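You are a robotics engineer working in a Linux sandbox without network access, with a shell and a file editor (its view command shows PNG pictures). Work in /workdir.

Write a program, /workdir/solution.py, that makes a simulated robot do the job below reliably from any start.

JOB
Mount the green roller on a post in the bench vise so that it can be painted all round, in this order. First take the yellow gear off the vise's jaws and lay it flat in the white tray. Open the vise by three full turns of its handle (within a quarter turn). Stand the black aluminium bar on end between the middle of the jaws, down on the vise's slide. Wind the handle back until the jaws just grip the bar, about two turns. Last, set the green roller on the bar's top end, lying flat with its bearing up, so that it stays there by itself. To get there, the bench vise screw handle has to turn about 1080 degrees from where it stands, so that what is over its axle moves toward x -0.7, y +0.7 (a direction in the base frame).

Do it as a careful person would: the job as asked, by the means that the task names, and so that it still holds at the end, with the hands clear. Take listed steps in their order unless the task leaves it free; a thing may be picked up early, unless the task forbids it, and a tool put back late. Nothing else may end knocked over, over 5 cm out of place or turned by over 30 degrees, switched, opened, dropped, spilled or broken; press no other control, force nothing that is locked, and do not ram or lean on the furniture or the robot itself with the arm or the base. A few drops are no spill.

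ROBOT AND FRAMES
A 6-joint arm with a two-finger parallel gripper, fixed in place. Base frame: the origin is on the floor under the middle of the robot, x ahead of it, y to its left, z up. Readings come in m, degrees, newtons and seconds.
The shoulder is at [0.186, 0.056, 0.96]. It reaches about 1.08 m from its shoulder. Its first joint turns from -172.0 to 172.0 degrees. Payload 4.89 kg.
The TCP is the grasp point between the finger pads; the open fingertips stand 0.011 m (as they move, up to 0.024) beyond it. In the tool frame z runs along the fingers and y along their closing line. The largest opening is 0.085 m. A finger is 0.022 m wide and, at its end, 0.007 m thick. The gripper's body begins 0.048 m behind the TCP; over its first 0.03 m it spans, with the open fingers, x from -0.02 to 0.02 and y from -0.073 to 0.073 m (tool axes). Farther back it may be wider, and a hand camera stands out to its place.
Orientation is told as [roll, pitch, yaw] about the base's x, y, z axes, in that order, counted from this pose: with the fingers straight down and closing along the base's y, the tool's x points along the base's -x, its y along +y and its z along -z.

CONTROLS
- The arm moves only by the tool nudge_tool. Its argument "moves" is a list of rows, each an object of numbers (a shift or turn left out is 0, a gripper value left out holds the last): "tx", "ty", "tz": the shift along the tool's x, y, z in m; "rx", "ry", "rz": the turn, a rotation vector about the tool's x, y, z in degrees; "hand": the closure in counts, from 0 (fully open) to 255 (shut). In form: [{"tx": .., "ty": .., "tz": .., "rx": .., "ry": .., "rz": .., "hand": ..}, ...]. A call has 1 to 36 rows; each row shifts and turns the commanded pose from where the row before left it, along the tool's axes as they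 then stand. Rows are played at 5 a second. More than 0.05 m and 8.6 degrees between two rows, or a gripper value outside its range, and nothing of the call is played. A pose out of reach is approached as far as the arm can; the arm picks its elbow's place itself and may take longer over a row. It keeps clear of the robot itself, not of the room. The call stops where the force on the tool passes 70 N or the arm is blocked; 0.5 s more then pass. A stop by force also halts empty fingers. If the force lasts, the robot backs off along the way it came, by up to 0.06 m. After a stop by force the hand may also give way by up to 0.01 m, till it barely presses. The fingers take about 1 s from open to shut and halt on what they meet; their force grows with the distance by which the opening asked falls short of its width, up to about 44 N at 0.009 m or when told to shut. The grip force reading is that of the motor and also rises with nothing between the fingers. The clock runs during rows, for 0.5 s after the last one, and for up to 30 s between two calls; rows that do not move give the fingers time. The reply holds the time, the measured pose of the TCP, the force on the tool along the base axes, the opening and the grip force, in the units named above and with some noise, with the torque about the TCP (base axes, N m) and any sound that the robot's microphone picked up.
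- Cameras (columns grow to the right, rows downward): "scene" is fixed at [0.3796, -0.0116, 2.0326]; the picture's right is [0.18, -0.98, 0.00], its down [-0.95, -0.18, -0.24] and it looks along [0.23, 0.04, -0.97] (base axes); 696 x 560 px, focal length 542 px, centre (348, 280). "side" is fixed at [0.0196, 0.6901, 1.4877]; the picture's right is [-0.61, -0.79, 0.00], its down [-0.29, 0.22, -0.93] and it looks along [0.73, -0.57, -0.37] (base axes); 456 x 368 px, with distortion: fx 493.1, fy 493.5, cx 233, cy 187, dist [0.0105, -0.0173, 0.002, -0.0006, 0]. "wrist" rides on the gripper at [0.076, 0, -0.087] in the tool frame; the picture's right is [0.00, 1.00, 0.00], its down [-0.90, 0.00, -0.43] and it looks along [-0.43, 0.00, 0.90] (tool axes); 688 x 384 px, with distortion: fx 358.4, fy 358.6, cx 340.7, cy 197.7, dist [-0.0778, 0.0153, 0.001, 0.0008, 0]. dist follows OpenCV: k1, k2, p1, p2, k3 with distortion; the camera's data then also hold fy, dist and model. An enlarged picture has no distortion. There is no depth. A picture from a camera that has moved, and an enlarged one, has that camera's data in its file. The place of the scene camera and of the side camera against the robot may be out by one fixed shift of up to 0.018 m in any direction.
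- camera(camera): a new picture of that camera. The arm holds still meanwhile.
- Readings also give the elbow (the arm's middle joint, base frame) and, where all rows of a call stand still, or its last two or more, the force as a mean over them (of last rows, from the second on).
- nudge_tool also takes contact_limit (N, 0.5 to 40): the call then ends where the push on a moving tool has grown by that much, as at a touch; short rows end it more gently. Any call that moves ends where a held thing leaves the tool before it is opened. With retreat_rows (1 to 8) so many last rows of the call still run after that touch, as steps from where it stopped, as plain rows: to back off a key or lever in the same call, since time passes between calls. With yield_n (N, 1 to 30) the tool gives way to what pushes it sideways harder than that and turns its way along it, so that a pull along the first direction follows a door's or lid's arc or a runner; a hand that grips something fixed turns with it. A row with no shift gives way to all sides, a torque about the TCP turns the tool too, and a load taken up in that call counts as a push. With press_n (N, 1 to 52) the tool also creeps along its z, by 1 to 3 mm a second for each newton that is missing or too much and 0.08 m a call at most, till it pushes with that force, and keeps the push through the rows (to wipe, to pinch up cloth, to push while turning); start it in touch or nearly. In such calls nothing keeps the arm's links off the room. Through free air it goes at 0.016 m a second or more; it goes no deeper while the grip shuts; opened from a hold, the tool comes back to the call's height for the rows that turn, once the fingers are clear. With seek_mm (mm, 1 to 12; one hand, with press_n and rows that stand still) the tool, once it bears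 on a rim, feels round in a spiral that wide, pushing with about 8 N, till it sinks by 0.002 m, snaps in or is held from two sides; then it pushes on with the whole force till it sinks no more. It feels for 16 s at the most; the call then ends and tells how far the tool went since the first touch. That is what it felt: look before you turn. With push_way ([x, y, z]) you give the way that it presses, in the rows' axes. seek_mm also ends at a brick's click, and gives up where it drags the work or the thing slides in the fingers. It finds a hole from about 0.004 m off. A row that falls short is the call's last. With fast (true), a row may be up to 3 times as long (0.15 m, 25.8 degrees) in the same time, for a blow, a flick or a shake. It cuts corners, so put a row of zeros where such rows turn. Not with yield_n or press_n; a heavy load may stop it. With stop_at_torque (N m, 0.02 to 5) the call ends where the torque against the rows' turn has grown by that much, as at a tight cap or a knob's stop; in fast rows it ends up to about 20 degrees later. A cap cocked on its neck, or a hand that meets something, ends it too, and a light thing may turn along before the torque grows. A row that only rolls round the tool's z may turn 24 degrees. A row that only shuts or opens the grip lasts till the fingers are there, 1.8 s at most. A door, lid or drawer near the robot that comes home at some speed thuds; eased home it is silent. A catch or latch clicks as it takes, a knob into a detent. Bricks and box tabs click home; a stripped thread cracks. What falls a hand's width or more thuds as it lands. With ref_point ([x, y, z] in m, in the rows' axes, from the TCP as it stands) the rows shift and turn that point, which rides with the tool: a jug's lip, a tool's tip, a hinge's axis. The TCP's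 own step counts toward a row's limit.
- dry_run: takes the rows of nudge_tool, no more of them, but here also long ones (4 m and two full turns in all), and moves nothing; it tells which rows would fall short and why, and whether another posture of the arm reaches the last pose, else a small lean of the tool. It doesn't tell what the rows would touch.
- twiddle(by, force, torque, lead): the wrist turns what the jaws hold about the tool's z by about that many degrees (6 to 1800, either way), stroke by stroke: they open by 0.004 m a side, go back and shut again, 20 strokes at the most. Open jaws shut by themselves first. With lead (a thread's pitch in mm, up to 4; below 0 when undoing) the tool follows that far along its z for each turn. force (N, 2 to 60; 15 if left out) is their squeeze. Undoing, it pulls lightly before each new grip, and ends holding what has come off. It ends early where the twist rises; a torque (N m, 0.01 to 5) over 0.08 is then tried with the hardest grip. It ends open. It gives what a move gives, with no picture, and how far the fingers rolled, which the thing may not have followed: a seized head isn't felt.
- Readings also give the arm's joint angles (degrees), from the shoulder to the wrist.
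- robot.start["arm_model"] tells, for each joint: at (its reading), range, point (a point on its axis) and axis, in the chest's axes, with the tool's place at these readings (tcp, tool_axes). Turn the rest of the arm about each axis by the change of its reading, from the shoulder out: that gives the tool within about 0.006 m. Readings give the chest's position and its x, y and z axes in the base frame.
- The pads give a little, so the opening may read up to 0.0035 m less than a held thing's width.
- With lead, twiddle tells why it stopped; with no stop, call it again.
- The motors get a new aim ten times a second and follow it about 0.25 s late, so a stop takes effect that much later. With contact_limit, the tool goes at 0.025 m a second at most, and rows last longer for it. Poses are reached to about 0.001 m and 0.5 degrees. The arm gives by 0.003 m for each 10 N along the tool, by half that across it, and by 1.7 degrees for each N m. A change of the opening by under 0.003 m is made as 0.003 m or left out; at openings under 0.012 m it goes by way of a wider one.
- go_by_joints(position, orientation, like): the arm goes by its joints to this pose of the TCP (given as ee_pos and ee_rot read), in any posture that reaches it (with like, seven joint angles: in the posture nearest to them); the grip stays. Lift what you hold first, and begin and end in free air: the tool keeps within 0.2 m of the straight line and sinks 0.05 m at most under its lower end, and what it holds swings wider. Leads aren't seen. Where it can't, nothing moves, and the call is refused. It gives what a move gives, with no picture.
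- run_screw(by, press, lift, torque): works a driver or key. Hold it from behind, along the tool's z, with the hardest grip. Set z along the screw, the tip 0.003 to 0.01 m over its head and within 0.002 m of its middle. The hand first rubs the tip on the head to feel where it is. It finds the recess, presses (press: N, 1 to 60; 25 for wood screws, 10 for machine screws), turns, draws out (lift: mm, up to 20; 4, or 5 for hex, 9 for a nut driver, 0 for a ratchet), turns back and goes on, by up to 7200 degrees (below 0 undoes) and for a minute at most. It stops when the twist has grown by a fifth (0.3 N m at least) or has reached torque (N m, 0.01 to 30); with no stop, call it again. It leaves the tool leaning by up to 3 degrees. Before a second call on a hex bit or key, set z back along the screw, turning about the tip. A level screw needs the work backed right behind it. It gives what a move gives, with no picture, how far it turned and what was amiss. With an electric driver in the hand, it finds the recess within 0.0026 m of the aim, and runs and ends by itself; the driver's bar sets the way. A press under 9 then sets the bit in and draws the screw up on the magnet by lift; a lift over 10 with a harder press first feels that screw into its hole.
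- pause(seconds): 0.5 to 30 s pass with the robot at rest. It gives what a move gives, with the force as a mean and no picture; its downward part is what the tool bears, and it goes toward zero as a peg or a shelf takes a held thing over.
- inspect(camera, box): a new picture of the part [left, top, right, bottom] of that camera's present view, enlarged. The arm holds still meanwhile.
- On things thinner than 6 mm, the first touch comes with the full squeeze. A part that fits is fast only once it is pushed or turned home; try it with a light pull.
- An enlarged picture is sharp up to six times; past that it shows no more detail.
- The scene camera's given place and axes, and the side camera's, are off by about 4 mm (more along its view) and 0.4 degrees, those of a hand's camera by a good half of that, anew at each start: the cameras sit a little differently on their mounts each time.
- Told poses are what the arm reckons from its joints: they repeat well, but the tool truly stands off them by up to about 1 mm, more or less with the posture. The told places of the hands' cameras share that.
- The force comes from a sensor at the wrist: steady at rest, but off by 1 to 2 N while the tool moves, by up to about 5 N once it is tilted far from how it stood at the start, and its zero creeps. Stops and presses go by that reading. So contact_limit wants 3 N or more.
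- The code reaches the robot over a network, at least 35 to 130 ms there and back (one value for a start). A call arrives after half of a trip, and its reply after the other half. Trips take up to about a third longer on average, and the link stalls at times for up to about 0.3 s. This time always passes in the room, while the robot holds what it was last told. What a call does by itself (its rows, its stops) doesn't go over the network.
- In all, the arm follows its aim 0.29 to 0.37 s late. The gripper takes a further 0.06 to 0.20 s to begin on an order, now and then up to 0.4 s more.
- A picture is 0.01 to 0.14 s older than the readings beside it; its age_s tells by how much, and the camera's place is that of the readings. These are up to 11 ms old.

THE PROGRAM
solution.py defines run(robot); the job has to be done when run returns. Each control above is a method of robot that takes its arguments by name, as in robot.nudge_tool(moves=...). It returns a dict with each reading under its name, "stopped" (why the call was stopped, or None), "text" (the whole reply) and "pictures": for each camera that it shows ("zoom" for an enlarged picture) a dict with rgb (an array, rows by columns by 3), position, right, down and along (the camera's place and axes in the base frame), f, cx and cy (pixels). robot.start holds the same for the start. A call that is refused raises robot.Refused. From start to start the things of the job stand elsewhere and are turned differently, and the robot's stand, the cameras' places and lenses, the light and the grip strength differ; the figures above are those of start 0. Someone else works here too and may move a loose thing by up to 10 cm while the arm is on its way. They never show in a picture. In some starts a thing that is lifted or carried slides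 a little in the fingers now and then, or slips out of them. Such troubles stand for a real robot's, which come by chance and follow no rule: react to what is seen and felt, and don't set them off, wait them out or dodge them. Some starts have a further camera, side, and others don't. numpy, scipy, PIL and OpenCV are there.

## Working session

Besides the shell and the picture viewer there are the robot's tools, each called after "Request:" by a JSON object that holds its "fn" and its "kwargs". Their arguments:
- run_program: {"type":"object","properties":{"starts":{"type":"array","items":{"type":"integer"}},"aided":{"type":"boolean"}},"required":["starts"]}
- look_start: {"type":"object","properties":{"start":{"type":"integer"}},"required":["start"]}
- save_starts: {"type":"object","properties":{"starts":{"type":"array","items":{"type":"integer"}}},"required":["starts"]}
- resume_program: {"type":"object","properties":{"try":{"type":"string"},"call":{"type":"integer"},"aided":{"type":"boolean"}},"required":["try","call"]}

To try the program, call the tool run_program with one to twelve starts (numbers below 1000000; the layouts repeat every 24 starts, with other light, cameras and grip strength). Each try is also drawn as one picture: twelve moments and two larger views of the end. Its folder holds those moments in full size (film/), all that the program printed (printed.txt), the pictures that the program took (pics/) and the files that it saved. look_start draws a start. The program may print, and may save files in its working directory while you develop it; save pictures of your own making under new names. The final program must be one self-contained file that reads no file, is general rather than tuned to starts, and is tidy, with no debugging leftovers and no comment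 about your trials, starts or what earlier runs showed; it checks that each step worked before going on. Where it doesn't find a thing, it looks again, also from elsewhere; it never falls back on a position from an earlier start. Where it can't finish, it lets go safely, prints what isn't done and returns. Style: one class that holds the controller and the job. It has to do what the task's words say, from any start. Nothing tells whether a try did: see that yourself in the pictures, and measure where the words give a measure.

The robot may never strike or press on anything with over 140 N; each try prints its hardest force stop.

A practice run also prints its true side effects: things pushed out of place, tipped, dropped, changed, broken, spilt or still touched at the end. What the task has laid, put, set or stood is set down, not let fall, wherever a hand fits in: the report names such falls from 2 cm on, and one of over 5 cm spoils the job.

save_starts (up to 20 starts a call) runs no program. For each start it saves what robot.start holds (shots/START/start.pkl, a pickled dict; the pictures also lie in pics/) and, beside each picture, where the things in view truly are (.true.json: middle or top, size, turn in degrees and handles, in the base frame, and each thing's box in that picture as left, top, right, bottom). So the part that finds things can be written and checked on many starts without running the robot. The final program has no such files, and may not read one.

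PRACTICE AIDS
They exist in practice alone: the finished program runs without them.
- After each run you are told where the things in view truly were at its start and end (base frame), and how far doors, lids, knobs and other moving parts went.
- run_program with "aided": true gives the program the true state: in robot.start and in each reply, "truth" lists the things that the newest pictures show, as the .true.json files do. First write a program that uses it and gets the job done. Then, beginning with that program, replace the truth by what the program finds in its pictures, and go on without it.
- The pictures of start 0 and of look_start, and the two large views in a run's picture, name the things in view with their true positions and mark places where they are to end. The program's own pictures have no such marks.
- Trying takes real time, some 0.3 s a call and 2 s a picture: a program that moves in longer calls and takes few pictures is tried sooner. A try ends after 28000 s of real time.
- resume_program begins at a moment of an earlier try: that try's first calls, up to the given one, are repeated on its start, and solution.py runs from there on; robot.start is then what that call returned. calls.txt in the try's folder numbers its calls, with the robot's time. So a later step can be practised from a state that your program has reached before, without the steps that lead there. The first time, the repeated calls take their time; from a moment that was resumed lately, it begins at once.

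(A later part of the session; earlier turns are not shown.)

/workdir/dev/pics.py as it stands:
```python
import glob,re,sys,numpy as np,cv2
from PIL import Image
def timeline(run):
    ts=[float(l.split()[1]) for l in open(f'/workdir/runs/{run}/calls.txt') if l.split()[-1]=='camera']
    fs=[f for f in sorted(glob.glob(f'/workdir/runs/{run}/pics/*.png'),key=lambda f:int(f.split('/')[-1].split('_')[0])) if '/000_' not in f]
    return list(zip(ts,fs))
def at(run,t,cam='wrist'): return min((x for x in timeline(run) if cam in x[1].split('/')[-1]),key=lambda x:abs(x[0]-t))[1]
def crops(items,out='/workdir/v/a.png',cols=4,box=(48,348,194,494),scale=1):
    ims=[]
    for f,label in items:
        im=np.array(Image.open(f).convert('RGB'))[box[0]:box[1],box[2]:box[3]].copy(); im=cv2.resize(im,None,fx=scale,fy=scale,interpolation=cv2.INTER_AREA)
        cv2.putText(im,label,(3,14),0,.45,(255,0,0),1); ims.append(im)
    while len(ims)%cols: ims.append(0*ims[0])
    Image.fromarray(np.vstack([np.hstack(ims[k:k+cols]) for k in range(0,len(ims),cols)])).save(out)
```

Request:
{"fn": "run_program", "kwargs": {"starts": [130,131,132,133,134,135,136,137,138,140]}}

```text
start 130: the program ran to its end; ended at 260 s after 114 calls; force stops 0; side effects: none; picture: runs/036_start130/film.png
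truly, at the start (base frame, m): printed gear middle [0.445, 0.615, 1.051], turned -45.0 degrees; flake tray top [0.017, 1.05, 0.889], turned 45.0 degrees; bench vise screw handle middle [0.501, 0.553, 0.927], turned to 360.0 degrees (shut -1080.0, open 5400.0); profile offcut middle [0.205, 0.916, 0.895], turned 149.0 degrees; printed roller middle [0.099, 0.962, 0.893], turned -45.0 degrees
truly, at the end (base frame, m): printed gear middle [0.017, 1.053, 0.898], turned -16.0 degrees; flake tray top [0.017, 1.05, 0.889], turned 45.0 degrees; bench vise screw handle middle [0.489, 0.536, 0.932], turned to 691.7 degrees (shut -1080.0, open 5400.0); profile offcut middle [0.447, 0.607, 1.025], turned -135.0 degrees; bench vise jaws top [0.444, 0.61, 0.977], turned -45.0 degrees; printed roller middle [0.448, 0.606, 1.093], turned -53.0 degrees; second printed roller bearing middle [0.448, 0.606, 1.104], slid to 0.0 (shut 0.0, open 0.006); bench vise jaw middle [0.427, 0.626, 0.965], slid to 0.0077 (shut -0.012, open 0.06); green-trim printer print button middle [0.527, 0.911, 1.296], slid to -0.0 (shut 0.0, open 0.003); green-trim printer home button middle [0.508, 0.93, 1.296], slid to -0.0 (shut 0.0, open 0.003); green-trim printer unload button middle [0.489, 0.949, 1.296], slid to -0.0 (shut 0.0, open 0.003); green-trim printer load button middle [0.47, 0.968, 1.296], slid to -0.0 (shut 0.0, open 0.003); green-trim printer heat button middle [0.451, 0.987, 1.296], slid to -0.0 (shut 0.0, open 0.003); green-trim printer print head middle [0.416, 0.975, 1.103], slid to 0.0 (shut -0.08, open 0.14); test cube middle [0.396, 0.912, 0.973], turned -35.0 degrees
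truly, parts that move: bench vise screw handle turns from -1080 (shut) to 5400 (open) degrees: 360 at the start, 360 to 1439.5 on the way, 691.7 at the end; bench vise jaw slides from -12 (shut) to 60 (open) mm: 4 at the start, 4 to 16 on the way, 7.7 at the end; green-trim printer print button slides from 0 (shut) to 3 (open) mm: -0 at the start, -0 to -0 on the way, -0 at the end; green-trim printer home button slides from 0 (shut) to 3 (open) mm: -0 at the start, -0 to -0 on the way, -0 at the end; green-trim printer unload button slides from 0 (shut) to 3 (open) mm: -0 at the start, -0 to -0 on the way, -0 at the end; green-trim printer print head slides from -80 (shut) to 140 (open) mm: 0 at the start, 0 to 0 on the way, 0 at the end; green-trim printer load button slides from 0 (shut) to 3 (open) mm: -0 at the start, -0 to -0 on the way, -0 at the end; green-trim printer heat button slides from 0 (shut) to 3 (open) mm: -0 at the start, -0 to -0 on the way, -0 at the end
The roller is mounted on the bar.

start 131: the program ran to its end; ended at 238 s after 100 calls; force stops 0; side effects: none; picture: runs/036_start131/film.png
truly, at the start (base frame, m): printed gear middle [0.615, -0.445, 1.051], turned -135.0 degrees; flake tray top [1.044, -0.008, 0.889], turned 47.0 degrees; bench vise screw handle middle [0.553, -0.501, 0.927], turned to 360.0 degrees (shut -1080.0, open 5400.0); profile offcut middle [0.827, -0.242, 0.895], turned 166.0 degrees; bench vise jaws top [0.61, -0.444, 0.977], turned -135.0 degrees; printed roller middle [0.962, -0.099, 0.893], turned -135.0 degrees; bench vise jaw middle [0.629, -0.425, 0.965], slid to 0.004 (shut -0.012, open 0.06)
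truly, at the end (base frame, m): printed gear middle [1.045, -0.007, 0.898], turned -83.0 degrees; flake tray top [1.044, -0.008, 0.889], turned 47.0 degrees; bench vise screw handle middle [0.535, -0.488, 0.932], turned to 690.8 degrees (shut -1080.0, open 5400.0); profile offcut middle [0.606, -0.445, 1.025], turned 135.0 degrees; printed roller middle [0.605, -0.445, 1.093], turned -160.0 degrees; second printed roller bearing middle [0.605, -0.445, 1.104], slid to 0.0 (shut 0.0, open 0.006); bench vise jaw middle [0.626, -0.427, 0.965], slid to 0.0077 (shut -0.012, open 0.06); green-trim printer print button middle [0.911, -0.527, 1.296], slid to -0.0 (shut 0.0, open 0.003); green-trim printer home button middle [0.93, -0.508, 1.296], slid to -0.0 (shut 0.0, open 0.003); green-trim printer unload button middle [0.949, -0.489, 1.296], slid to -0.0 (shut 0.0, open 0.003); green-trim printer load button middle [0.968, -0.47, 1.296], slid to -0.0 (shut 0.0, open 0.003); green-trim printer heat button middle [0.987, -0.451, 1.296], slid to -0.0 (shut 0.0, open 0.003); green-trim printer print head middle [0.975, -0.416, 1.103], slid to 0.0 (shut -0.08, open 0.14); test cube middle [0.912, -0.396, 0.973], turned -125.0 degrees
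truly, parts that move: bench vise screw handle turns from -1080 (shut) to 5400 (open) degrees: 360 at the start, 360 to 1438.8 on the way, 690.8 at the end; bench vise jaw slides from -12 (shut) to 60 (open) mm: 4 at the start, 4 to 16 on the way, 7.7 at the end; green-trim printer print button slides from 0 (shut) to 3 (open) mm: -0 at the start, -0 to -0 on the way, -0 at the end; green-trim printer home button slides from 0 (shut) to 3 (open) mm: -0 at the start, -0 to -0 on the way, -0 at the end; green-trim printer unload button slides from 0 (shut) to 3 (open) mm: -0 at the start, -0 to -0 on the way, -0 at the end; green-trim printer print head slides from -80 (shut) to 140 (open) mm: 0 at the start, 0 to 0 on the way, 0 at the end; green-trim printer load button slides from 0 (shut) to 3 (open) mm: -0 at the start, -0 to -0 on the way, -0 at the end; green-trim printer heat button slides from 0 (shut) to 3 (open) mm: -0 at the start, -0 to -0 on the way, -0 at the end
The roller is mounted on the bar.

start 132: the program ran to its end; ended at 305 s after 134 calls; force stops 0; side effects: none; picture: runs/036_start132/film.png
truly, at the start (base frame, m): printed gear middle [0.27, -0.5, 1.051], turned 180.0 degrees; flake tray top [0.88, -0.505, 0.889], turned -90.0 degrees; bench vise screw handle middle [0.186, -0.495, 0.927], turned to 360.0 degrees (shut -1080.0, open 5400.0); profile offcut middle [0.522, -0.524, 0.895], turned 146.0 degrees; bench vise jaws top [0.267, -0.495, 0.977], turned 180.0 degrees; printed roller middle [0.76, -0.5, 0.893], turned 180.0 degrees; bench vise jaw middle [0.294, -0.495, 0.965], slid to 0.004 (shut -0.012, open 0.06)
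truly, at the end (base frame, m): printed gear middle [0.879, -0.507, 0.898], turned -140.0 degrees; flake tray top [0.88, -0.505, 0.889], turned -90.0 degrees; bench vise screw handle middle [0.183, -0.474, 0.932], turned to 690.6 degrees (shut -1080.0, open 5400.0); profile offcut middle [0.263, -0.495, 1.025], turned 90.0 degrees; bench vise jaws top [0.267, -0.495, 0.977], turned 180.0 degrees; printed roller middle [0.263, -0.495, 1.093], turned 132.0 degrees; second printed roller bearing middle [0.263, -0.495, 1.104], slid to 0.0 (shut 0.0, open 0.006); bench vise jaw middle [0.29, -0.495, 0.965], slid to 0.0077 (shut -0.012, open 0.06); green-trim printer print button middle [0.421, -0.767, 1.296], slid to -0.0 (shut 0.0, open 0.003); green-trim printer home button middle [0.448, -0.767, 1.296], slid to -0.0 (shut 0.0, open 0.003); green-trim printer unload button middle [0.475, -0.767, 1.296], slid to -0.0 (shut 0.0, open 0.003); green-trim printer load button middle [0.502, -0.767, 1.296], slid to -0.0 (shut 0.0, open 0.003); green-trim printer print head middle [0.545, -0.734, 1.103], slid to 0.0 (shut -0.08, open 0.14); test cube middle [0.515, -0.675, 0.973], turned -170.0 degrees; green-trim printer gantry middle [0.565, -0.756, 1.1], slid to -0.0 (shut -0.09, open 0.095); green-trim printer bed middle [0.515, -0.705, 0.954], slid to -0.0 (shut -0.02, open 0.12)
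truly, parts that move: bench vise screw handle turns from -1080 (shut) to 5400 (open) degrees: 360 at the start, 360 to 1439.5 on the way, 690.6 at the end; bench vise jaw slides from -12 (shut) to 60 (open) mm: 4 at the start, 4 to 16 on the way, 7.7 at the end; green-trim printer print button slides from 0 (shut) to 3 (open) mm: -0 at the start, -0 to -0 on the way, -0 at the end; green-trim printer home button slides from 0 (shut) to 3 (open) mm: -0 at the start, -0 to -0 on the way, -0 at the end; green-trim printer unload button slides from 0 (shut) to 3 (open) mm: -0 at the start, -0 to -0 on the way, -0 at the end; green-trim printer print head slides from -80 (shut) to 140 (open) mm: 0 at the start, 0 to 0 on the way, 0 at the end; green-trim printer load button slides from 0 (shut) to 3 (open) mm: -0 at the start, -0 to -0 on the way, -0 at the end; green-trim printer gantry slides from -90 (shut) to 95 (open) mm: -0 at the start, -0 to -0 on the way, -0 at the end
The roller is mounted on the bar.

start 133: the program ran to its end; ended at 273 s after 121 calls; force stops 0; side effects: none; picture: runs/036_start133/film.png
truly, at the start (base frame, m): printed gear middle [0.615, -0.092, 1.051], turned -135.0 degrees; flake tray top [1.05, 0.336, 0.889], turned -45.0 degrees; bench vise screw handle middle [0.553, -0.147, 0.927], turned to 360.0 degrees (shut -1080.0, open 5400.0); profile offcut middle [0.817, 0.135, 0.895], turned 85.0 degrees; bench vise jaws top [0.61, -0.09, 0.977], turned -135.0 degrees; printed roller middle [0.962, 0.255, 0.893], turned -135.0 degrees
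truly, at the end (base frame, m): printed gear middle [1.033, 0.332, 0.898], turned 150.0 degrees; flake tray top [1.05, 0.336, 0.889], turned -45.0 degrees; bench vise screw handle middle [0.535, -0.135, 0.932], turned to 690.1 degrees (shut -1080.0, open 5400.0); profile offcut middle [0.606, -0.092, 1.025], turned 135.0 degrees; bench vise jaws top [0.61, -0.09, 0.977], turned -135.0 degrees; printed roller middle [0.606, -0.092, 1.093], turned 165.0 degrees; second printed roller bearing middle [0.606, -0.092, 1.104], slid to 0.0 (shut 0.0, open 0.006); bench vise jaw middle [0.626, -0.074, 0.965], slid to 0.0077 (shut -0.012, open 0.06); green-trim printer print button middle [0.911, -0.174, 1.296], slid to -0.0 (shut 0.0, open 0.003); green-trim printer home button middle [0.93, -0.154, 1.296], slid to -0.0 (shut 0.0, open 0.003); green-trim printer unload button middle [0.949, -0.135, 1.296], slid to -0.0 (shut 0.0, open 0.003); green-trim printer load button middle [0.968, -0.116, 1.296], slid to -0.0 (shut 0.0, open 0.003); green-trim printer heat button middle [0.987, -0.097, 1.296], slid to -0.0 (shut 0.0, open 0.003); green-trim printer print head middle [0.975, -0.063, 1.103], slid to 0.0 (shut -0.08, open 0.14); test cube middle [0.912, -0.042, 0.973], turned -125.0 degrees; green-trim printer gantry middle [1.005, -0.063, 1.1], slid to -0.0 (shut -0.09, open 0.095)
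truly, parts that move: bench vise screw handle turns from -1080 (shut) to 5400 (open) degrees: 360 at the start, 360 to 1437.1 on the way, 690.1 at the end; bench vise jaw slides from -12 (shut) to 60 (open) mm: 4 at the start, 4 to 16 on the way, 7.7 at the end; green-trim printer print button slides from 0 (shut) to 3 (open) mm: -0 at the start, -0 to -0 on the way, -0 at the end; green-trim printer home button slides from 0 (shut) to 3 (open) mm: -0 at the start, -0 to -0 on the way, -0 at the end; green-trim printer unload button slides from 0 (shut) to 3 (open) mm: -0 at the start, -0 to -0 on the way, -0 at the end; green-trim printer print head slides from -80 (shut) to 140 (open) mm: 0 at the start, 0 to 0 on the way, 0 at the end; green-trim printer load button slides from 0 (shut) to 3 (open) mm: -0 at the start, -0 to -0 on the way, -0 at the end; green-trim printer heat button slides from 0 (shut) to 3 (open) mm: -0 at the start, -0 to -0 on the way, -0 at the end
The roller is mounted on the bar.

start 134: the program ran to its end; ended at 260 s after 116 calls; force stops 0; side effects: none; picture: runs/036_start134/film.png
truly, at the start (base frame, m): printed gear middle [0.615, -0.163, 1.051], turned -135.0 degrees; flake tray top [1.05, 0.265, 0.889], turned -45.0 degrees; bench vise screw handle middle [0.553, -0.218, 0.927], turned to 360.0 degrees (shut -1080.0, open 5400.0); profile offcut middle [0.871, 0.043, 0.895], turned -166.0 degrees; bench vise jaws top [0.61, -0.161, 0.977], turned -135.0 degrees; printed roller middle [0.962, 0.184, 0.893], turned -135.0 degrees
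truly, at the end (base frame, m): printed gear middle [1.05, 0.266, 0.898], turned 150.0 degrees; flake tray top [1.05, 0.265, 0.889], turned -45.0 degrees; bench vise screw handle middle [0.535, -0.206, 0.932], turned to 691.1 degrees (shut -1080.0, open 5400.0); profile offcut middle [0.605, -0.162, 1.025], turned 134.0 degrees; bench vise jaws top [0.61, -0.161, 0.977], turned -135.0 degrees; printed roller middle [0.605, -0.163, 1.093], turned -173.0 degrees; second printed roller bearing middle [0.605, -0.163, 1.104], slid to 0.0 (shut 0.0, open 0.006); bench vise jaw middle [0.626, -0.144, 0.965], slid to 0.0077 (shut -0.012, open 0.06); green-trim printer print head middle [0.975, -0.133, 1.103], slid to 0.0 (shut -0.08, open 0.14); test cube middle [0.912, -0.113, 0.973], turned -125.0 degrees; green-trim printer gantry middle [1.005, -0.134, 1.1], slid to -0.0 (shut -0.09, open 0.095); green-trim printer bed middle [0.933, -0.134, 0.954], slid to -0.0 (shut -0.02, open 0.12); green-trim printer feed tube middle [1.015, -0.035, 1.244]
truly, parts that move: bench vise screw handle turns from -1080 (shut) to 5400 (open) degrees: 360 at the start, 360 to 1438.5 on the way, 691.1 at the end; bench vise jaw slides from -12 (shut) to 60 (open) mm: 4 at the start, 4 to 16 on the way, 7.7 at the end; green-trim printer print head slides from -80 (shut) to 140 (open) mm: 0 at the start, 0 to 0 on the way, 0 at the end; green-trim printer gantry slides from -90 (shut) to 95 (open) mm: -0 at the start, -0 to -0 on the way, -0 at the end; green-trim printer bed slides from -20 (shut) to 120 (open) mm: -0 at the start, -0 to -0 on the way, -0 at the end; green-trim printer power switch turns from -12 (shut) to 12 (open) degrees: -12 at the start, -12 to -12 on the way, -12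 at the end; second printed roller bearing slides from 0 (shut) to 6 (open) mm: 0 at the start, 0 to 0 on the way, 0 at the end; cube printer power switch turns from -12 (shut) to 12 (open) degrees: -12 at the start, -12 to -12 on the way, -12 at the end
The roller is mounted on the bar.

start 135: the program ran to its end; ended at 69 s after 35 calls; force stops 0; side effects: none; picture: runs/036_start135/film.png
truly, at the start (base frame, m): printed gear middle [0.6, 0.27, 1.051], turned -90.0 degrees; flake tray top [0.605, 0.88, 0.889], turned 0.0 degrees; bench vise screw handle middle [0.595, 0.186, 0.927], turned to 360.0 degrees (shut -1080.0, open 5400.0); profile offcut middle [0.58, 0.524, 0.895], turned -53.0 degrees; bench vise jaws top [0.595, 0.267, 0.977], turned -90.0 degrees; printed roller middle [0.6, 0.76, 0.893], turned -90.0 degrees
truly, at the end (base frame, m): printed gear middle [0.6, 0.27, 1.051], turned -90.0 degrees; flake tray top [0.605, 0.88, 0.889], turned 0.0 degrees; bench vise screw handle middle [0.595, 0.186, 0.927], turned to 360.0 degrees (shut -1080.0, open 5400.0); profile offcut middle [0.58, 0.524, 0.895], turned -53.0 degrees; bench vise jaws top [0.595, 0.267, 0.977], turned -90.0 degrees; printed roller middle [0.6, 0.76, 0.893], turned -90.0 degrees; bench vise jaw middle [0.595, 0.294, 0.965], slid to 0.004 (shut -0.012, open 0.06); test cube middle [0.775, 0.515, 0.973], turned -80.0 degrees; green-trim printer bed middle [0.805, 0.515, 0.954], slid to -0.0 (shut -0.02, open 0.12); green-trim printer print head middle [0.834, 0.545, 1.103], slid to 0.0 (shut -0.08, open 0.14); green-trim printer gantry middle [0.856, 0.565, 1.1], slid to -0.0 (shut -0.09, open 0.095); green-trim printer feed tube middle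 [0.793, 0.643, 1.244]; second printed roller bearing middle [0.6, 0.76, 0.904], slid to 0.0 (shut 0.0, open 0.006); green-trim printer print button middle [0.867, 0.421, 1.296], slid to -0.0 (shut 0.0, open 0.003); green-trim printer home button middle [0.867, 0.448, 1.296], slid to -0.0 (shut 0.0, open 0.003); green-trim printer unload button middle [0.867, 0.475, 1.296], slid to -0.0 (shut 0.0, open 0.003)
truly, parts that move: bench vise screw handle turns from -1080 (shut) to 5400 (open) degrees: 360 at the start, 360 to 360 on the way, 360 at the end; bench vise jaw slides from -12 (shut) to 60 (open) mm: 4 at the start, 4 to 4 on the way, 4 at the end; green-trim printer print button slides from 0 (shut) to 3 (open) mm: -0 at the start, -0 to -0 on the way, -0 at the end; green-trim printer home button slides from 0 (shut) to 3 (open) mm: -0 at the start, -0 to -0 on the way, -0 at the end; green-trim printer unload button slides from 0 (shut) to 3 (open) mm: -0 at the start, -0 to -0 on the way, -0 at the end; green-trim printer print head slides from -80 (shut) to 140 (open) mm: 0 at the start, 0 to 0 on the way, 0 at the end; green-trim printer load button slides from 0 (shut) to 3 (open) mm: -0 at the start, -0 to -0 on the way, -0 at the end; green-trim printer heat button slides from 0 (shut) to 3 (open) mm: -0 at the start, -0 to -0 on the way, -0 at the end
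Stopped: the gear is not to be found. Not done: lay the gear in the tray; open the vise by three turns; stand the bar between the jaws; wind the jaws onto the bar; set the roller on the bar.

start 136: the program ran to its end; ended at 258 s after 101 calls; force stops 0; side effects: none; picture: runs/036_start136/film.png
truly, at the start (base frame, m): printed gear middle [0.32, -0.55, 1.051], turned -180.0 degrees; flake tray top [0.998, -0.536, 0.889], turned 84.0 degrees; bench vise screw handle middle [0.237, -0.545, 0.927], turned to 360.0 degrees (shut -1080.0, open 5400.0); profile offcut middle [0.58, -0.571, 0.895], turned 47.0 degrees; bench vise jaws top [0.317, -0.545, 0.977], turned -180.0 degrees; printed roller middle [0.81, -0.55, 0.893], turned -180.0 degrees
truly, at the end (base frame, m): printed gear middle [0.985, -0.536, 0.898], turned -131.0 degrees; flake tray top [0.998, -0.536, 0.889], turned 84.0 degrees; bench vise screw handle middle [0.233, -0.524, 0.932], turned to 690.4 degrees (shut -1080.0, open 5400.0); profile offcut middle [0.313, -0.544, 1.025], turned 90.0 degrees; bench vise jaws top [0.317, -0.545, 0.977], turned -180.0 degrees; printed roller middle [0.314, -0.543, 1.093], turned 150.0 degrees; second printed roller bearing middle [0.314, -0.543, 1.104], slid to 0.0 (shut 0.0, open 0.006); bench vise jaw middle [0.341, -0.545, 0.965], slid to 0.0077 (shut -0.012, open 0.06); green-trim printer print button middle [0.471, -0.817, 1.296], slid to -0.0 (shut 0.0, open 0.003); green-trim printer home button middle [0.498, -0.817, 1.296], slid to -0.0 (shut 0.0, open 0.003); green-trim printer unload button middle [0.525, -0.817, 1.296], slid to -0.0 (shut 0.0, open 0.003); green-trim printer load button middle [0.552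, -0.817, 1.296], slid to -0.0 (shut 0.0, open 0.003); green-trim printer heat button middle [0.579, -0.817, 1.296], slid to -0.0 (shut 0.0, open 0.003); green-trim printer print head middle [0.595, -0.784, 1.103], slid to 0.0 (shut -0.08, open 0.14); test cube middle [0.565, -0.725, 0.973], turned -170.0 degrees; green-trim printer gantry middle [0.616, -0.806, 1.1], slid to -0.0 (shut -0.09, open 0.095)
truly, parts that move: bench vise screw handle turns from -1080 (shut) to 5400 (open) degrees: 360 at the start, 360 to 1438.9 on the way, 690.4 at the end; bench vise jaw slides from -12 (shut) to 60 (open) mm: 4 at the start, 4 to 16 on the way, 7.7 at the end; green-trim printer print button slides from 0 (shut) to 3 (open) mm: -0 at the start, -0 to -0 on the way, -0 at the end; green-trim printer home button slides from 0 (shut) to 3 (open) mm: -0 at the start, -0 to -0 on the way, -0 at the end; green-trim printer unload button slides from 0 (shut) to 3 (open) mm: -0 at the start, -0 to -0 on the way, -0 at the end; green-trim printer print head slides from -80 (shut) to 140 (open) mm: 0 at the start, 0 to 0 on the way, 0 at the end; green-trim printer load button slides from 0 (shut) to 3 (open) mm: -0 at the start, -0 to -0 on the way, -0 at the end; green-trim printer heat button slides from 0 (shut) to 3 (open) mm: -0 at the start, -0 to -0 on the way, -0 at the end
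The roller is mounted on the bar.

start 137: the program ran to its end; ended at 297 s after 124 calls; force stops 0; side effects: none; picture: runs/036_start137/film.png
truly, at the start (base frame, m): printed gear middle [0.22, -0.75, 1.051], turned -180.0 degrees; flake tray top [0.83, -0.755, 0.889], turned -90.0 degrees; bench vise screw handle middle [0.137, -0.745, 0.927], turned to 360.0 degrees (shut -1080.0, open 5400.0); profile offcut middle [0.461, -0.72, 0.895], turned -6.0 degrees; bench vise jaws top [0.217, -0.745, 0.977], turned -180.0 degrees; printed roller middle [0.71, -0.75, 0.893], turned -180.0 degrees; bench vise jaw middle [0.244, -0.745, 0.965], slid to 0.004 (shut -0.012, open 0.06)
truly, at the end (base frame, m): printed gear middle [0.819, -0.757, 0.898], turned -154.0 degrees; flake tray top [0.83, -0.755, 0.889], turned -90.0 degrees; bench vise screw handle middle [0.133, -0.72, 0.934], turned to 685.5 degrees (shut -1080.0, open 5400.0); profile offcut middle [0.213, -0.744, 1.025], turned -90.0 degrees; printed roller middle [0.213, -0.743, 1.093], turned 113.0 degrees; second printed roller bearing middle [0.213, -0.743, 1.104], slid to 0.0 (shut 0.0, open 0.006); bench vise jaw middle [0.241, -0.745, 0.965], slid to 0.0076 (shut -0.012, open 0.06); green-trim printer print button middle [0.371, -1.017, 1.296], slid to -0.0 (shut 0.0, open 0.003); green-trim printer home button middle [0.398, -1.017, 1.296], slid to -0.0 (shut 0.0, open 0.003); green-trim printer unload button middle [0.425, -1.017, 1.296], slid to -0.0 (shut 0.0, open 0.003); green-trim printer load button middle [0.452, -1.017, 1.296], slid to -0.0 (shut 0.0, open 0.003); green-trim printer heat button middle [0.479, -1.017, 1.296], slid to -0.0 (shut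 0.0, open 0.003); green-trim printer print head middle [0.495, -0.984, 1.103], slid to 0.0 (shut -0.08, open 0.14); green-trim printer feed tube middle [0.593, -0.943, 1.244]; test cube middle [0.465, -0.925, 0.973], turned -170.0 degrees; green-trim printer gantry middle [0.516, -1.006, 1.1], slid to -0.0 (shut -0.09, open 0.095)
truly, parts that move: bench vise screw handle turns from -1080 (shut) to 5400 (open) degrees: 360 at the start, 360 to 1438.2 on the way, 685.5 at the end; bench vise jaw slides from -12 (shut) to 60 (open) mm: 4 at the start, 4 to 16 on the way, 7.6 at the end; green-trim printer print button slides from 0 (shut) to 3 (open) mm: -0 at the start, -0 to -0 on the way, -0 at the end; green-trim printer home button slides from 0 (shut) to 3 (open) mm: -0 at the start, -0 to -0 on the way, -0 at the end; green-trim printer unload button slides from 0 (shut) to 3 (open) mm: -0 at the start, -0 to -0 on the way, -0 at the end; green-trim printer print head slides from -80 (shut) to 140 (open) mm: 0 at the start, 0 to 0 on the way, 0 at the end; green-trim printer load button slides from 0 (shut) to 3 (open) mm: -0 at the start, -0 to -0 on the way, -0 at the end; green-trim printer heat button slides from 0 (shut) to 3 (open) mm: -0 at the start, -0 to -0 on the way, -0 at the end
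The roller is mounted on the bar.

start 138: the program ran to its end; ended at 265 s after 115 calls; force stops 0; side effects: none; picture: runs/036_start138/film.png
truly, at the start (base frame, m): printed gear middle [0.37, -0.5, 1.051], turned -180.0 degrees; flake tray top [0.98, -0.505, 0.889], turned -90.0 degrees; bench vise screw handle middle [0.287, -0.495, 0.927], turned to 360.0 degrees (shut -1080.0, open 5400.0); profile offcut middle [0.62, -0.484, 0.895], turned 43.0 degrees; bench vise jaws top [0.367, -0.495, 0.977], turned -180.0 degrees; printed roller middle [0.86, -0.5, 0.893], turned -180.0 degrees; bench vise jaw middle [0.394, -0.495, 0.965], slid to 0.004 (shut -0.012, open 0.06)
truly, at the end (base frame, m): printed gear middle [0.98, -0.506, 0.898], turned -98.0 degrees; flake tray top [0.98, -0.505, 0.889], turned -90.0 degrees; bench vise screw handle middle [0.283, -0.474, 0.932], turned to 691.5 degrees (shut -1080.0, open 5400.0); profile offcut middle [0.363, -0.495, 1.025], turned -90.0 degrees; bench vise jaws top [0.367, -0.495, 0.977], turned -180.0 degrees; printed roller middle [0.363, -0.495, 1.093], turned 156.0 degrees; second printed roller bearing middle [0.363, -0.495, 1.104], slid to 0.0 (shut 0.0, open 0.006); bench vise jaw middle [0.391, -0.495, 0.965], slid to 0.0077 (shut -0.012, open 0.06); green-trim printer print button middle [0.521, -0.767, 1.296], slid to -0.0 (shut 0.0, open 0.003); green-trim printer home button middle [0.548, -0.767, 1.296], slid to -0.0 (shut 0.0, open 0.003); green-trim printer unload button middle [0.575, -0.767, 1.296], slid to -0.0 (shut 0.0, open 0.003); green-trim printer load button middle [0.602, -0.767, 1.296], slid to -0.0 (shut 0.0, open 0.003); green-trim printer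 heat button middle [0.629, -0.767, 1.296], slid to -0.0 (shut 0.0, open 0.003); green-trim printer print head middle [0.645, -0.734, 1.103], slid to 0.0 (shut -0.08, open 0.14); test cube middle [0.615, -0.675, 0.973], turned -170.0 degrees
truly, parts that move: bench vise screw handle turns from -1080 (shut) to 5400 (open) degrees: 360 at the start, 360 to 1442.2 on the way, 691.5 at the end; bench vise jaw slides from -12 (shut) to 60 (open) mm: 4 at the start, 4 to 16 on the way, 7.7 at the end; green-trim printer print button slides from 0 (shut) to 3 (open) mm: -0 at the start, -0 to -0 on the way, -0 at the end; green-trim printer home button slides from 0 (shut) to 3 (open) mm: -0 at the start, -0 to -0 on the way, -0 at the end; green-trim printer unload button slides from 0 (shut) to 3 (open) mm: -0 at the start, -0 to -0 on the way, -0 at the end; green-trim printer print head slides from -80 (shut) to 140 (open) mm: 0 at the start, 0 to 0 on the way, 0 at the end; green-trim printer load button slides from 0 (shut) to 3 (open) mm: -0 at the start, -0 to -0 on the way, -0 at the end; green-trim printer heat button slides from 0 (shut) to 3 (open) mm: -0 at the start, -0 to -0 on the way, -0 at the end
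The roller is mounted on the bar.

start 140: the program ran to its end; ended at 257 s after 100 calls; force stops 0; side effects: none; picture: runs/036_start140/film.png
truly, at the start (base frame, m): printed gear middle [0.42, -0.45, 1.051], turned 180.0 degrees; flake tray top [1.048, -0.438, 0.889], turned -97.0 degrees; bench vise screw handle middle [0.336, -0.445, 0.927], turned to 360.0 degrees (shut -1080.0, open 5400.0); profile offcut middle [0.76, -0.425, 0.895], turned 42.0 degrees; bench vise jaws top [0.417, -0.445, 0.977], turned 180.0 degrees; printed roller middle [0.91, -0.45, 0.893], turned 180.0 degrees; bench vise jaw middle [0.444, -0.445, 0.965], slid to 0.004 (shut -0.012, open 0.06)
truly, at the end (base frame, m): printed gear middle [1.036, -0.429, 0.898], turned -83.0 degrees; flake tray top [1.048, -0.438, 0.889], turned -97.0 degrees; bench vise screw handle middle [0.333, -0.424, 0.932], turned to 691.2 degrees (shut -1080.0, open 5400.0); profile offcut middle [0.413, -0.445, 1.025], turned -91.0 degrees; bench vise jaws top [0.417, -0.445, 0.977], turned 180.0 degrees; printed roller middle [0.412, -0.446, 1.093], turned 142.0 degrees; second printed roller bearing middle [0.412, -0.446, 1.104], slid to 0.0 (shut 0.0, open 0.006); bench vise jaw middle [0.44, -0.445, 0.965], slid to 0.0077 (shut -0.012, open 0.06); green-trim printer print button middle [0.571, -0.717, 1.296], slid to -0.0 (shut 0.0, open 0.003); green-trim printer home button middle [0.598, -0.717, 1.296], slid to -0.0 (shut 0.0, open 0.003); green-trim printer unload button middle [0.625, -0.717, 1.296], slid to -0.0 (shut 0.0, open 0.003); green-trim printer load button middle [0.652, -0.717, 1.296], slid to -0.0 (shut 0.0, open 0.003); green-trim printer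 heat button middle [0.679, -0.717, 1.296], slid to -0.0 (shut 0.0, open 0.003); green-trim printer print head middle [0.695, -0.684, 1.103], slid to 0.0 (shut -0.08, open 0.14); test cube middle [0.665, -0.625, 0.973], turned -170.0 degrees; green-trim printer gantry middle [0.715, -0.706, 1.1], slid to -0.0 (shut -0.09, open 0.095)
truly, parts that move: bench vise screw handle turns from -1080 (shut) to 5400 (open) degrees: 360 at the start, 360 to 1439.9 on the way, 691.2 at the end; bench vise jaw slides from -12 (shut) to 60 (open) mm: 4 at the start, 4 to 16 on the way, 7.7 at the end; green-trim printer print button slides from 0 (shut) to 3 (open) mm: -0 at the start, -0 to -0 on the way, -0 at the end; green-trim printer home button slides from 0 (shut) to 3 (open) mm: -0 at the start, -0 to -0 on the way, -0 at the end; green-trim printer unload button slides from 0 (shut) to 3 (open) mm: -0 at the start, -0 to -0 on the way, -0 at the end; green-trim printer print head slides from -80 (shut) to 140 (open) mm: 0 at the start, 0 to 0 on the way, 0 at the end; green-trim printer load button slides from 0 (shut) to 3 (open) mm: -0 at the start, -0 to -0 on the way, -0 at the end; green-trim printer heat button slides from 0 (shut) to 3 (open) mm: -0 at the start, -0 to -0 on the way, -0 at the end
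The roller is mounted on the bar.
```

```bash
cd /workdir; python3 dev/brief.py 036 | grep -v push; cut -c1-170 runs/036_start135/log.txt | head -50; python3 - <<'E'
import sys; sys.path.insert(0,'dev')
from pics import *
tl=timeline('036_start135'); print([(t,f.split('/')[-1]) for t,f in tl])
w=[f for t,f in tl if 'wrist' in f]
ims=[np.array(Image.open(f).convert('RGB')) for f in (w[0],w[3],w[4],w[5])]
Image.fromarray(np.vstack([np.hstack(ims[:2]),np.hstack(ims[2:])])).save('v/a.png')
E
```

```text
== 130 cal 0.59 err -0.5,0.7,0.0 |gear dz0.8 gap17.5 gap29.0 |bar dz1.2 |bar dz0.0 post0.54 post0.54 |roller dz0.3 
== 131 cal 0.52 err -1.2,0.4,-0.2 |gear dz0.1 gap17.4 gap28.9 |bar dz0.0 post0.58 post0.60 |roller dz0.1 
== 132 cal 0.45 err -0.7,0.4,-0.5 |gear dz0.7 gap17.4 gap29.3 |bar dz4.5 |bar dz0.4 post0.50 post0.50 |roller LOST#106 |roller dz0.2 
== 133 cal 0.42 err -1.0,0.4,-0.5 |gear dz-0.9 gap17.4 gap29.0 MOVED-bar |bar dz-1.9 post0.49 post0.53 |roller dz1.0 
== 134 cal 0.45 err -0.4,0.1,-0.3 |gear dz6.0 gap17.3 gap29.3 |bar slid dz1.3 post0.53 post0.59 MOVED-roller |roller dz0.5 
== 135 cal 0.48 err -0.1,-1.2,-0.1 
== 136 cal 0.55 err 0.5,1.3,-0.5 |gear dz0.7 gap17.4 gap29.1 |bar dz0.3 post0.54 post0.61 |roller dz-0.3 
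== 137 cal 0.43 err 0.3,1.3,-0.5 |gear dz0.8 gap17.5 gap29.1 MOVED-bar |bar dz0.2 |bar dz-0.7 post0.53 post0.55 |roller dz0.1 
== 138 cal 0.42 err -0.5,-0.4,-0.1 |gear dz3.6 gap17.5 gap29.2 |bar LOST#51 |bar slid dz0.4 post0.49 post0.43 |roller dz-0.4 
== 140 cal 0.46 err -1.7,-0.1,-0.3 |gear dz0.1 gap17.5 gap29.2 |bar dz-0.8 post0.51 post0.61 |roller dz-0.9 
 #1 [0] spot_vise -> (P[597.4 264.3   0. ] y-90 t0.0, 0.7443)  (0.3s)
 #1 [0] search tray -> (P[-608.     6.8  885. ] y0 t0.0, 0.9029)  (1.2s)
 #1 [0] search gear -> (P[ 14.6  85.9 885. ] y0 t0.0, 0.8101)  (0.1s)
 #1 [0] search roller -> (P[-488.8    2.4  885. ] y0 t0.0, 0.9468)  (0.1s)
 #1 [0] search bar -> (P[-251.7  -15.9  895. ] y38 t0.0, 0.5859)  (0.7s)
 #3 [7] look_at (-0.05, 0, 1) gear 15 -> wrist tool P[ -49.1    1.6 1181.6] y45 t15.0 (0.0s)
 #5 [11] look_at (-0.05, 0, 1) gear 15 -> wrist tool P[ -49.3   -2.3 1181.2] y-75 t14.9 (0.0s)
 #7 [16] look_at (-0.05, 0, 1) gear 15 -> wrist tool P[ -63.3    0.1 1240. ] y180 t15.1 (0.0s)
 #7 [16] calibrate -> 0.4828 vise P[594.9 272.1   0. ] y-90 t0.0 -90.05 mount (array([-0.0036,  0.0019,  0.0032]), array([ 0.0527,  0.209 , -0.013 ])) (1.6s)
   #9 [22] look_at [-0.608   0.0068  0.885 ] tray -> wrist tool P[-551.3   -8.8 1045. ] y165 t34.8 (0.0s)
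   #9 [22] search tray -> (P[-607.5    9.1  885. ] y0 t0.0, 0.9894)  (0.7s)
 #9 [22] find tray -> P[-607.5    9.1  885. ] y0 t0.0  (0.7s)
     #11 [29] look_at [0.0146 0.0859 0.885 ] gear -> wrist tool P[ 35.8 107.3 992.4] y-135 t25.0 (0.2s)
     #11 [29] search gear -> (None, 0)  (0.0s)
     #12 [29] search gear -> (P[ 16.8  85.6 885. ] y0 t0.0, 0.8562)  (0.1s)
     #14 [30] look_at [0.0168 0.0856 0.885 ] gear -> wrist tool P[  37.8  106.6 1053.5] y-135 t24.9 (0.0s)
     #14 [30] search gear -> (P[   9.9   14.3 1042. ] y0 t0.0, 0)  (0.0s)
     #16 [34] look_at [-0.02   0.1    0.885] gear -> wrist tool P[ -20.   100.1 1056.8] y135 t14.9 (0.0s)
     #16 [34] search gear -> (None, 0)  (0.0s)
     #17 [34] search gear -> (P[  9.1  84.8 885. ] y0 t0.0, 0.8313)  (0.1s)
     #19 [38] look_at [0.0091 0.0848 0.885 ] gear -> wrist tool P[ 30.7 105.7 994.1] y-135 t25.1 (0.1s)
     #19 [38] search gear -> (None, 0)  (0.0s)
     #21 [42] look_at [-0.22   0.     0.885] gear -> wrist tool P[-199.4   21.4 1053.9] y-135 t24.9 (0.1s)
     #21 [42] search gear -> (None, 0)  (0.0s)
     #22 [42] search gear -> (P[ 15.   85.3 885. ] y0 t0.0, 0.8601)  (0.1s)
     #24 [46] look_at [0.015  0.0853 0.885 ] gear -> wrist tool P[  36.2  105.6 1053.1] y-135 t25.1 (0.0s)
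     #24 [46] search gear -> (P[  10.2   14.4 1042. ] y0 t0.0, 0)  (0.0s)
     #26 [50] look_at [-0.42   0.     0.885] gear -> wrist tool P[-391.3    8.6  994.8] y-165 t25.1 (0.1s)
     #26 [50] search gear -> (None, 0)  (0.0s)
     #27 [50] search gear -> (None, 0)  (0.0s)
     #29 [53] look_at [-0.62   0.     0.885] gear -> wrist tool P[-573.2  -12.9  987.2] y165 t35.0 (0.0s)
     #29 [53] search gear -> (None, 0)  (0.0s)
     #30 [53] search gear -> (P[ 14.9  85.7 885. ] y0 t0.0, 0.8244)  (0.1s)
     #32 [60] look_at [0.0149 0.0857 0.885 ] gear -> wrist tool P[ 36.1 108.2 993. ] y-135 t25.2 (0.2s)
     #32 [60] search gear -> (None, 0)  (0.0s)
     #34 [67] look_at [-0.05  -0.04   0.885] gear -> wrist tool P[-100.8  -68.5 1045.7] y30 t35.1 (0.1s)
     #34 [67] search gear -> (None, 0)  (0.0s)
[(0.1, '001_scene.png'), (7.0, '004_wrist.png'), (11.5, '006_wrist.png'), (15.6, '009_wrist.png'), (21.5, '012_wrist.png'), (28.9, '015_wrist.png'), (28.9, '016_scene.png'), (30.1, '018_wrist.png'), (33.7, '020_wrist.png'), (33.8, '021_scene.png'), (37.9, '023_wrist.png'), (42.5, '026_wrist.png'), (42.6, '027_scene.png'), (46.0, '029_wrist.png'), (50.4, '032_wrist.png'), (50.5, '033_scene.png'), (53.5, '035_wrist.png'), (53.5, '036_scene.png'), (59.7, '039_wrist.png'), (67.1, '042_wrist.png')]
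```

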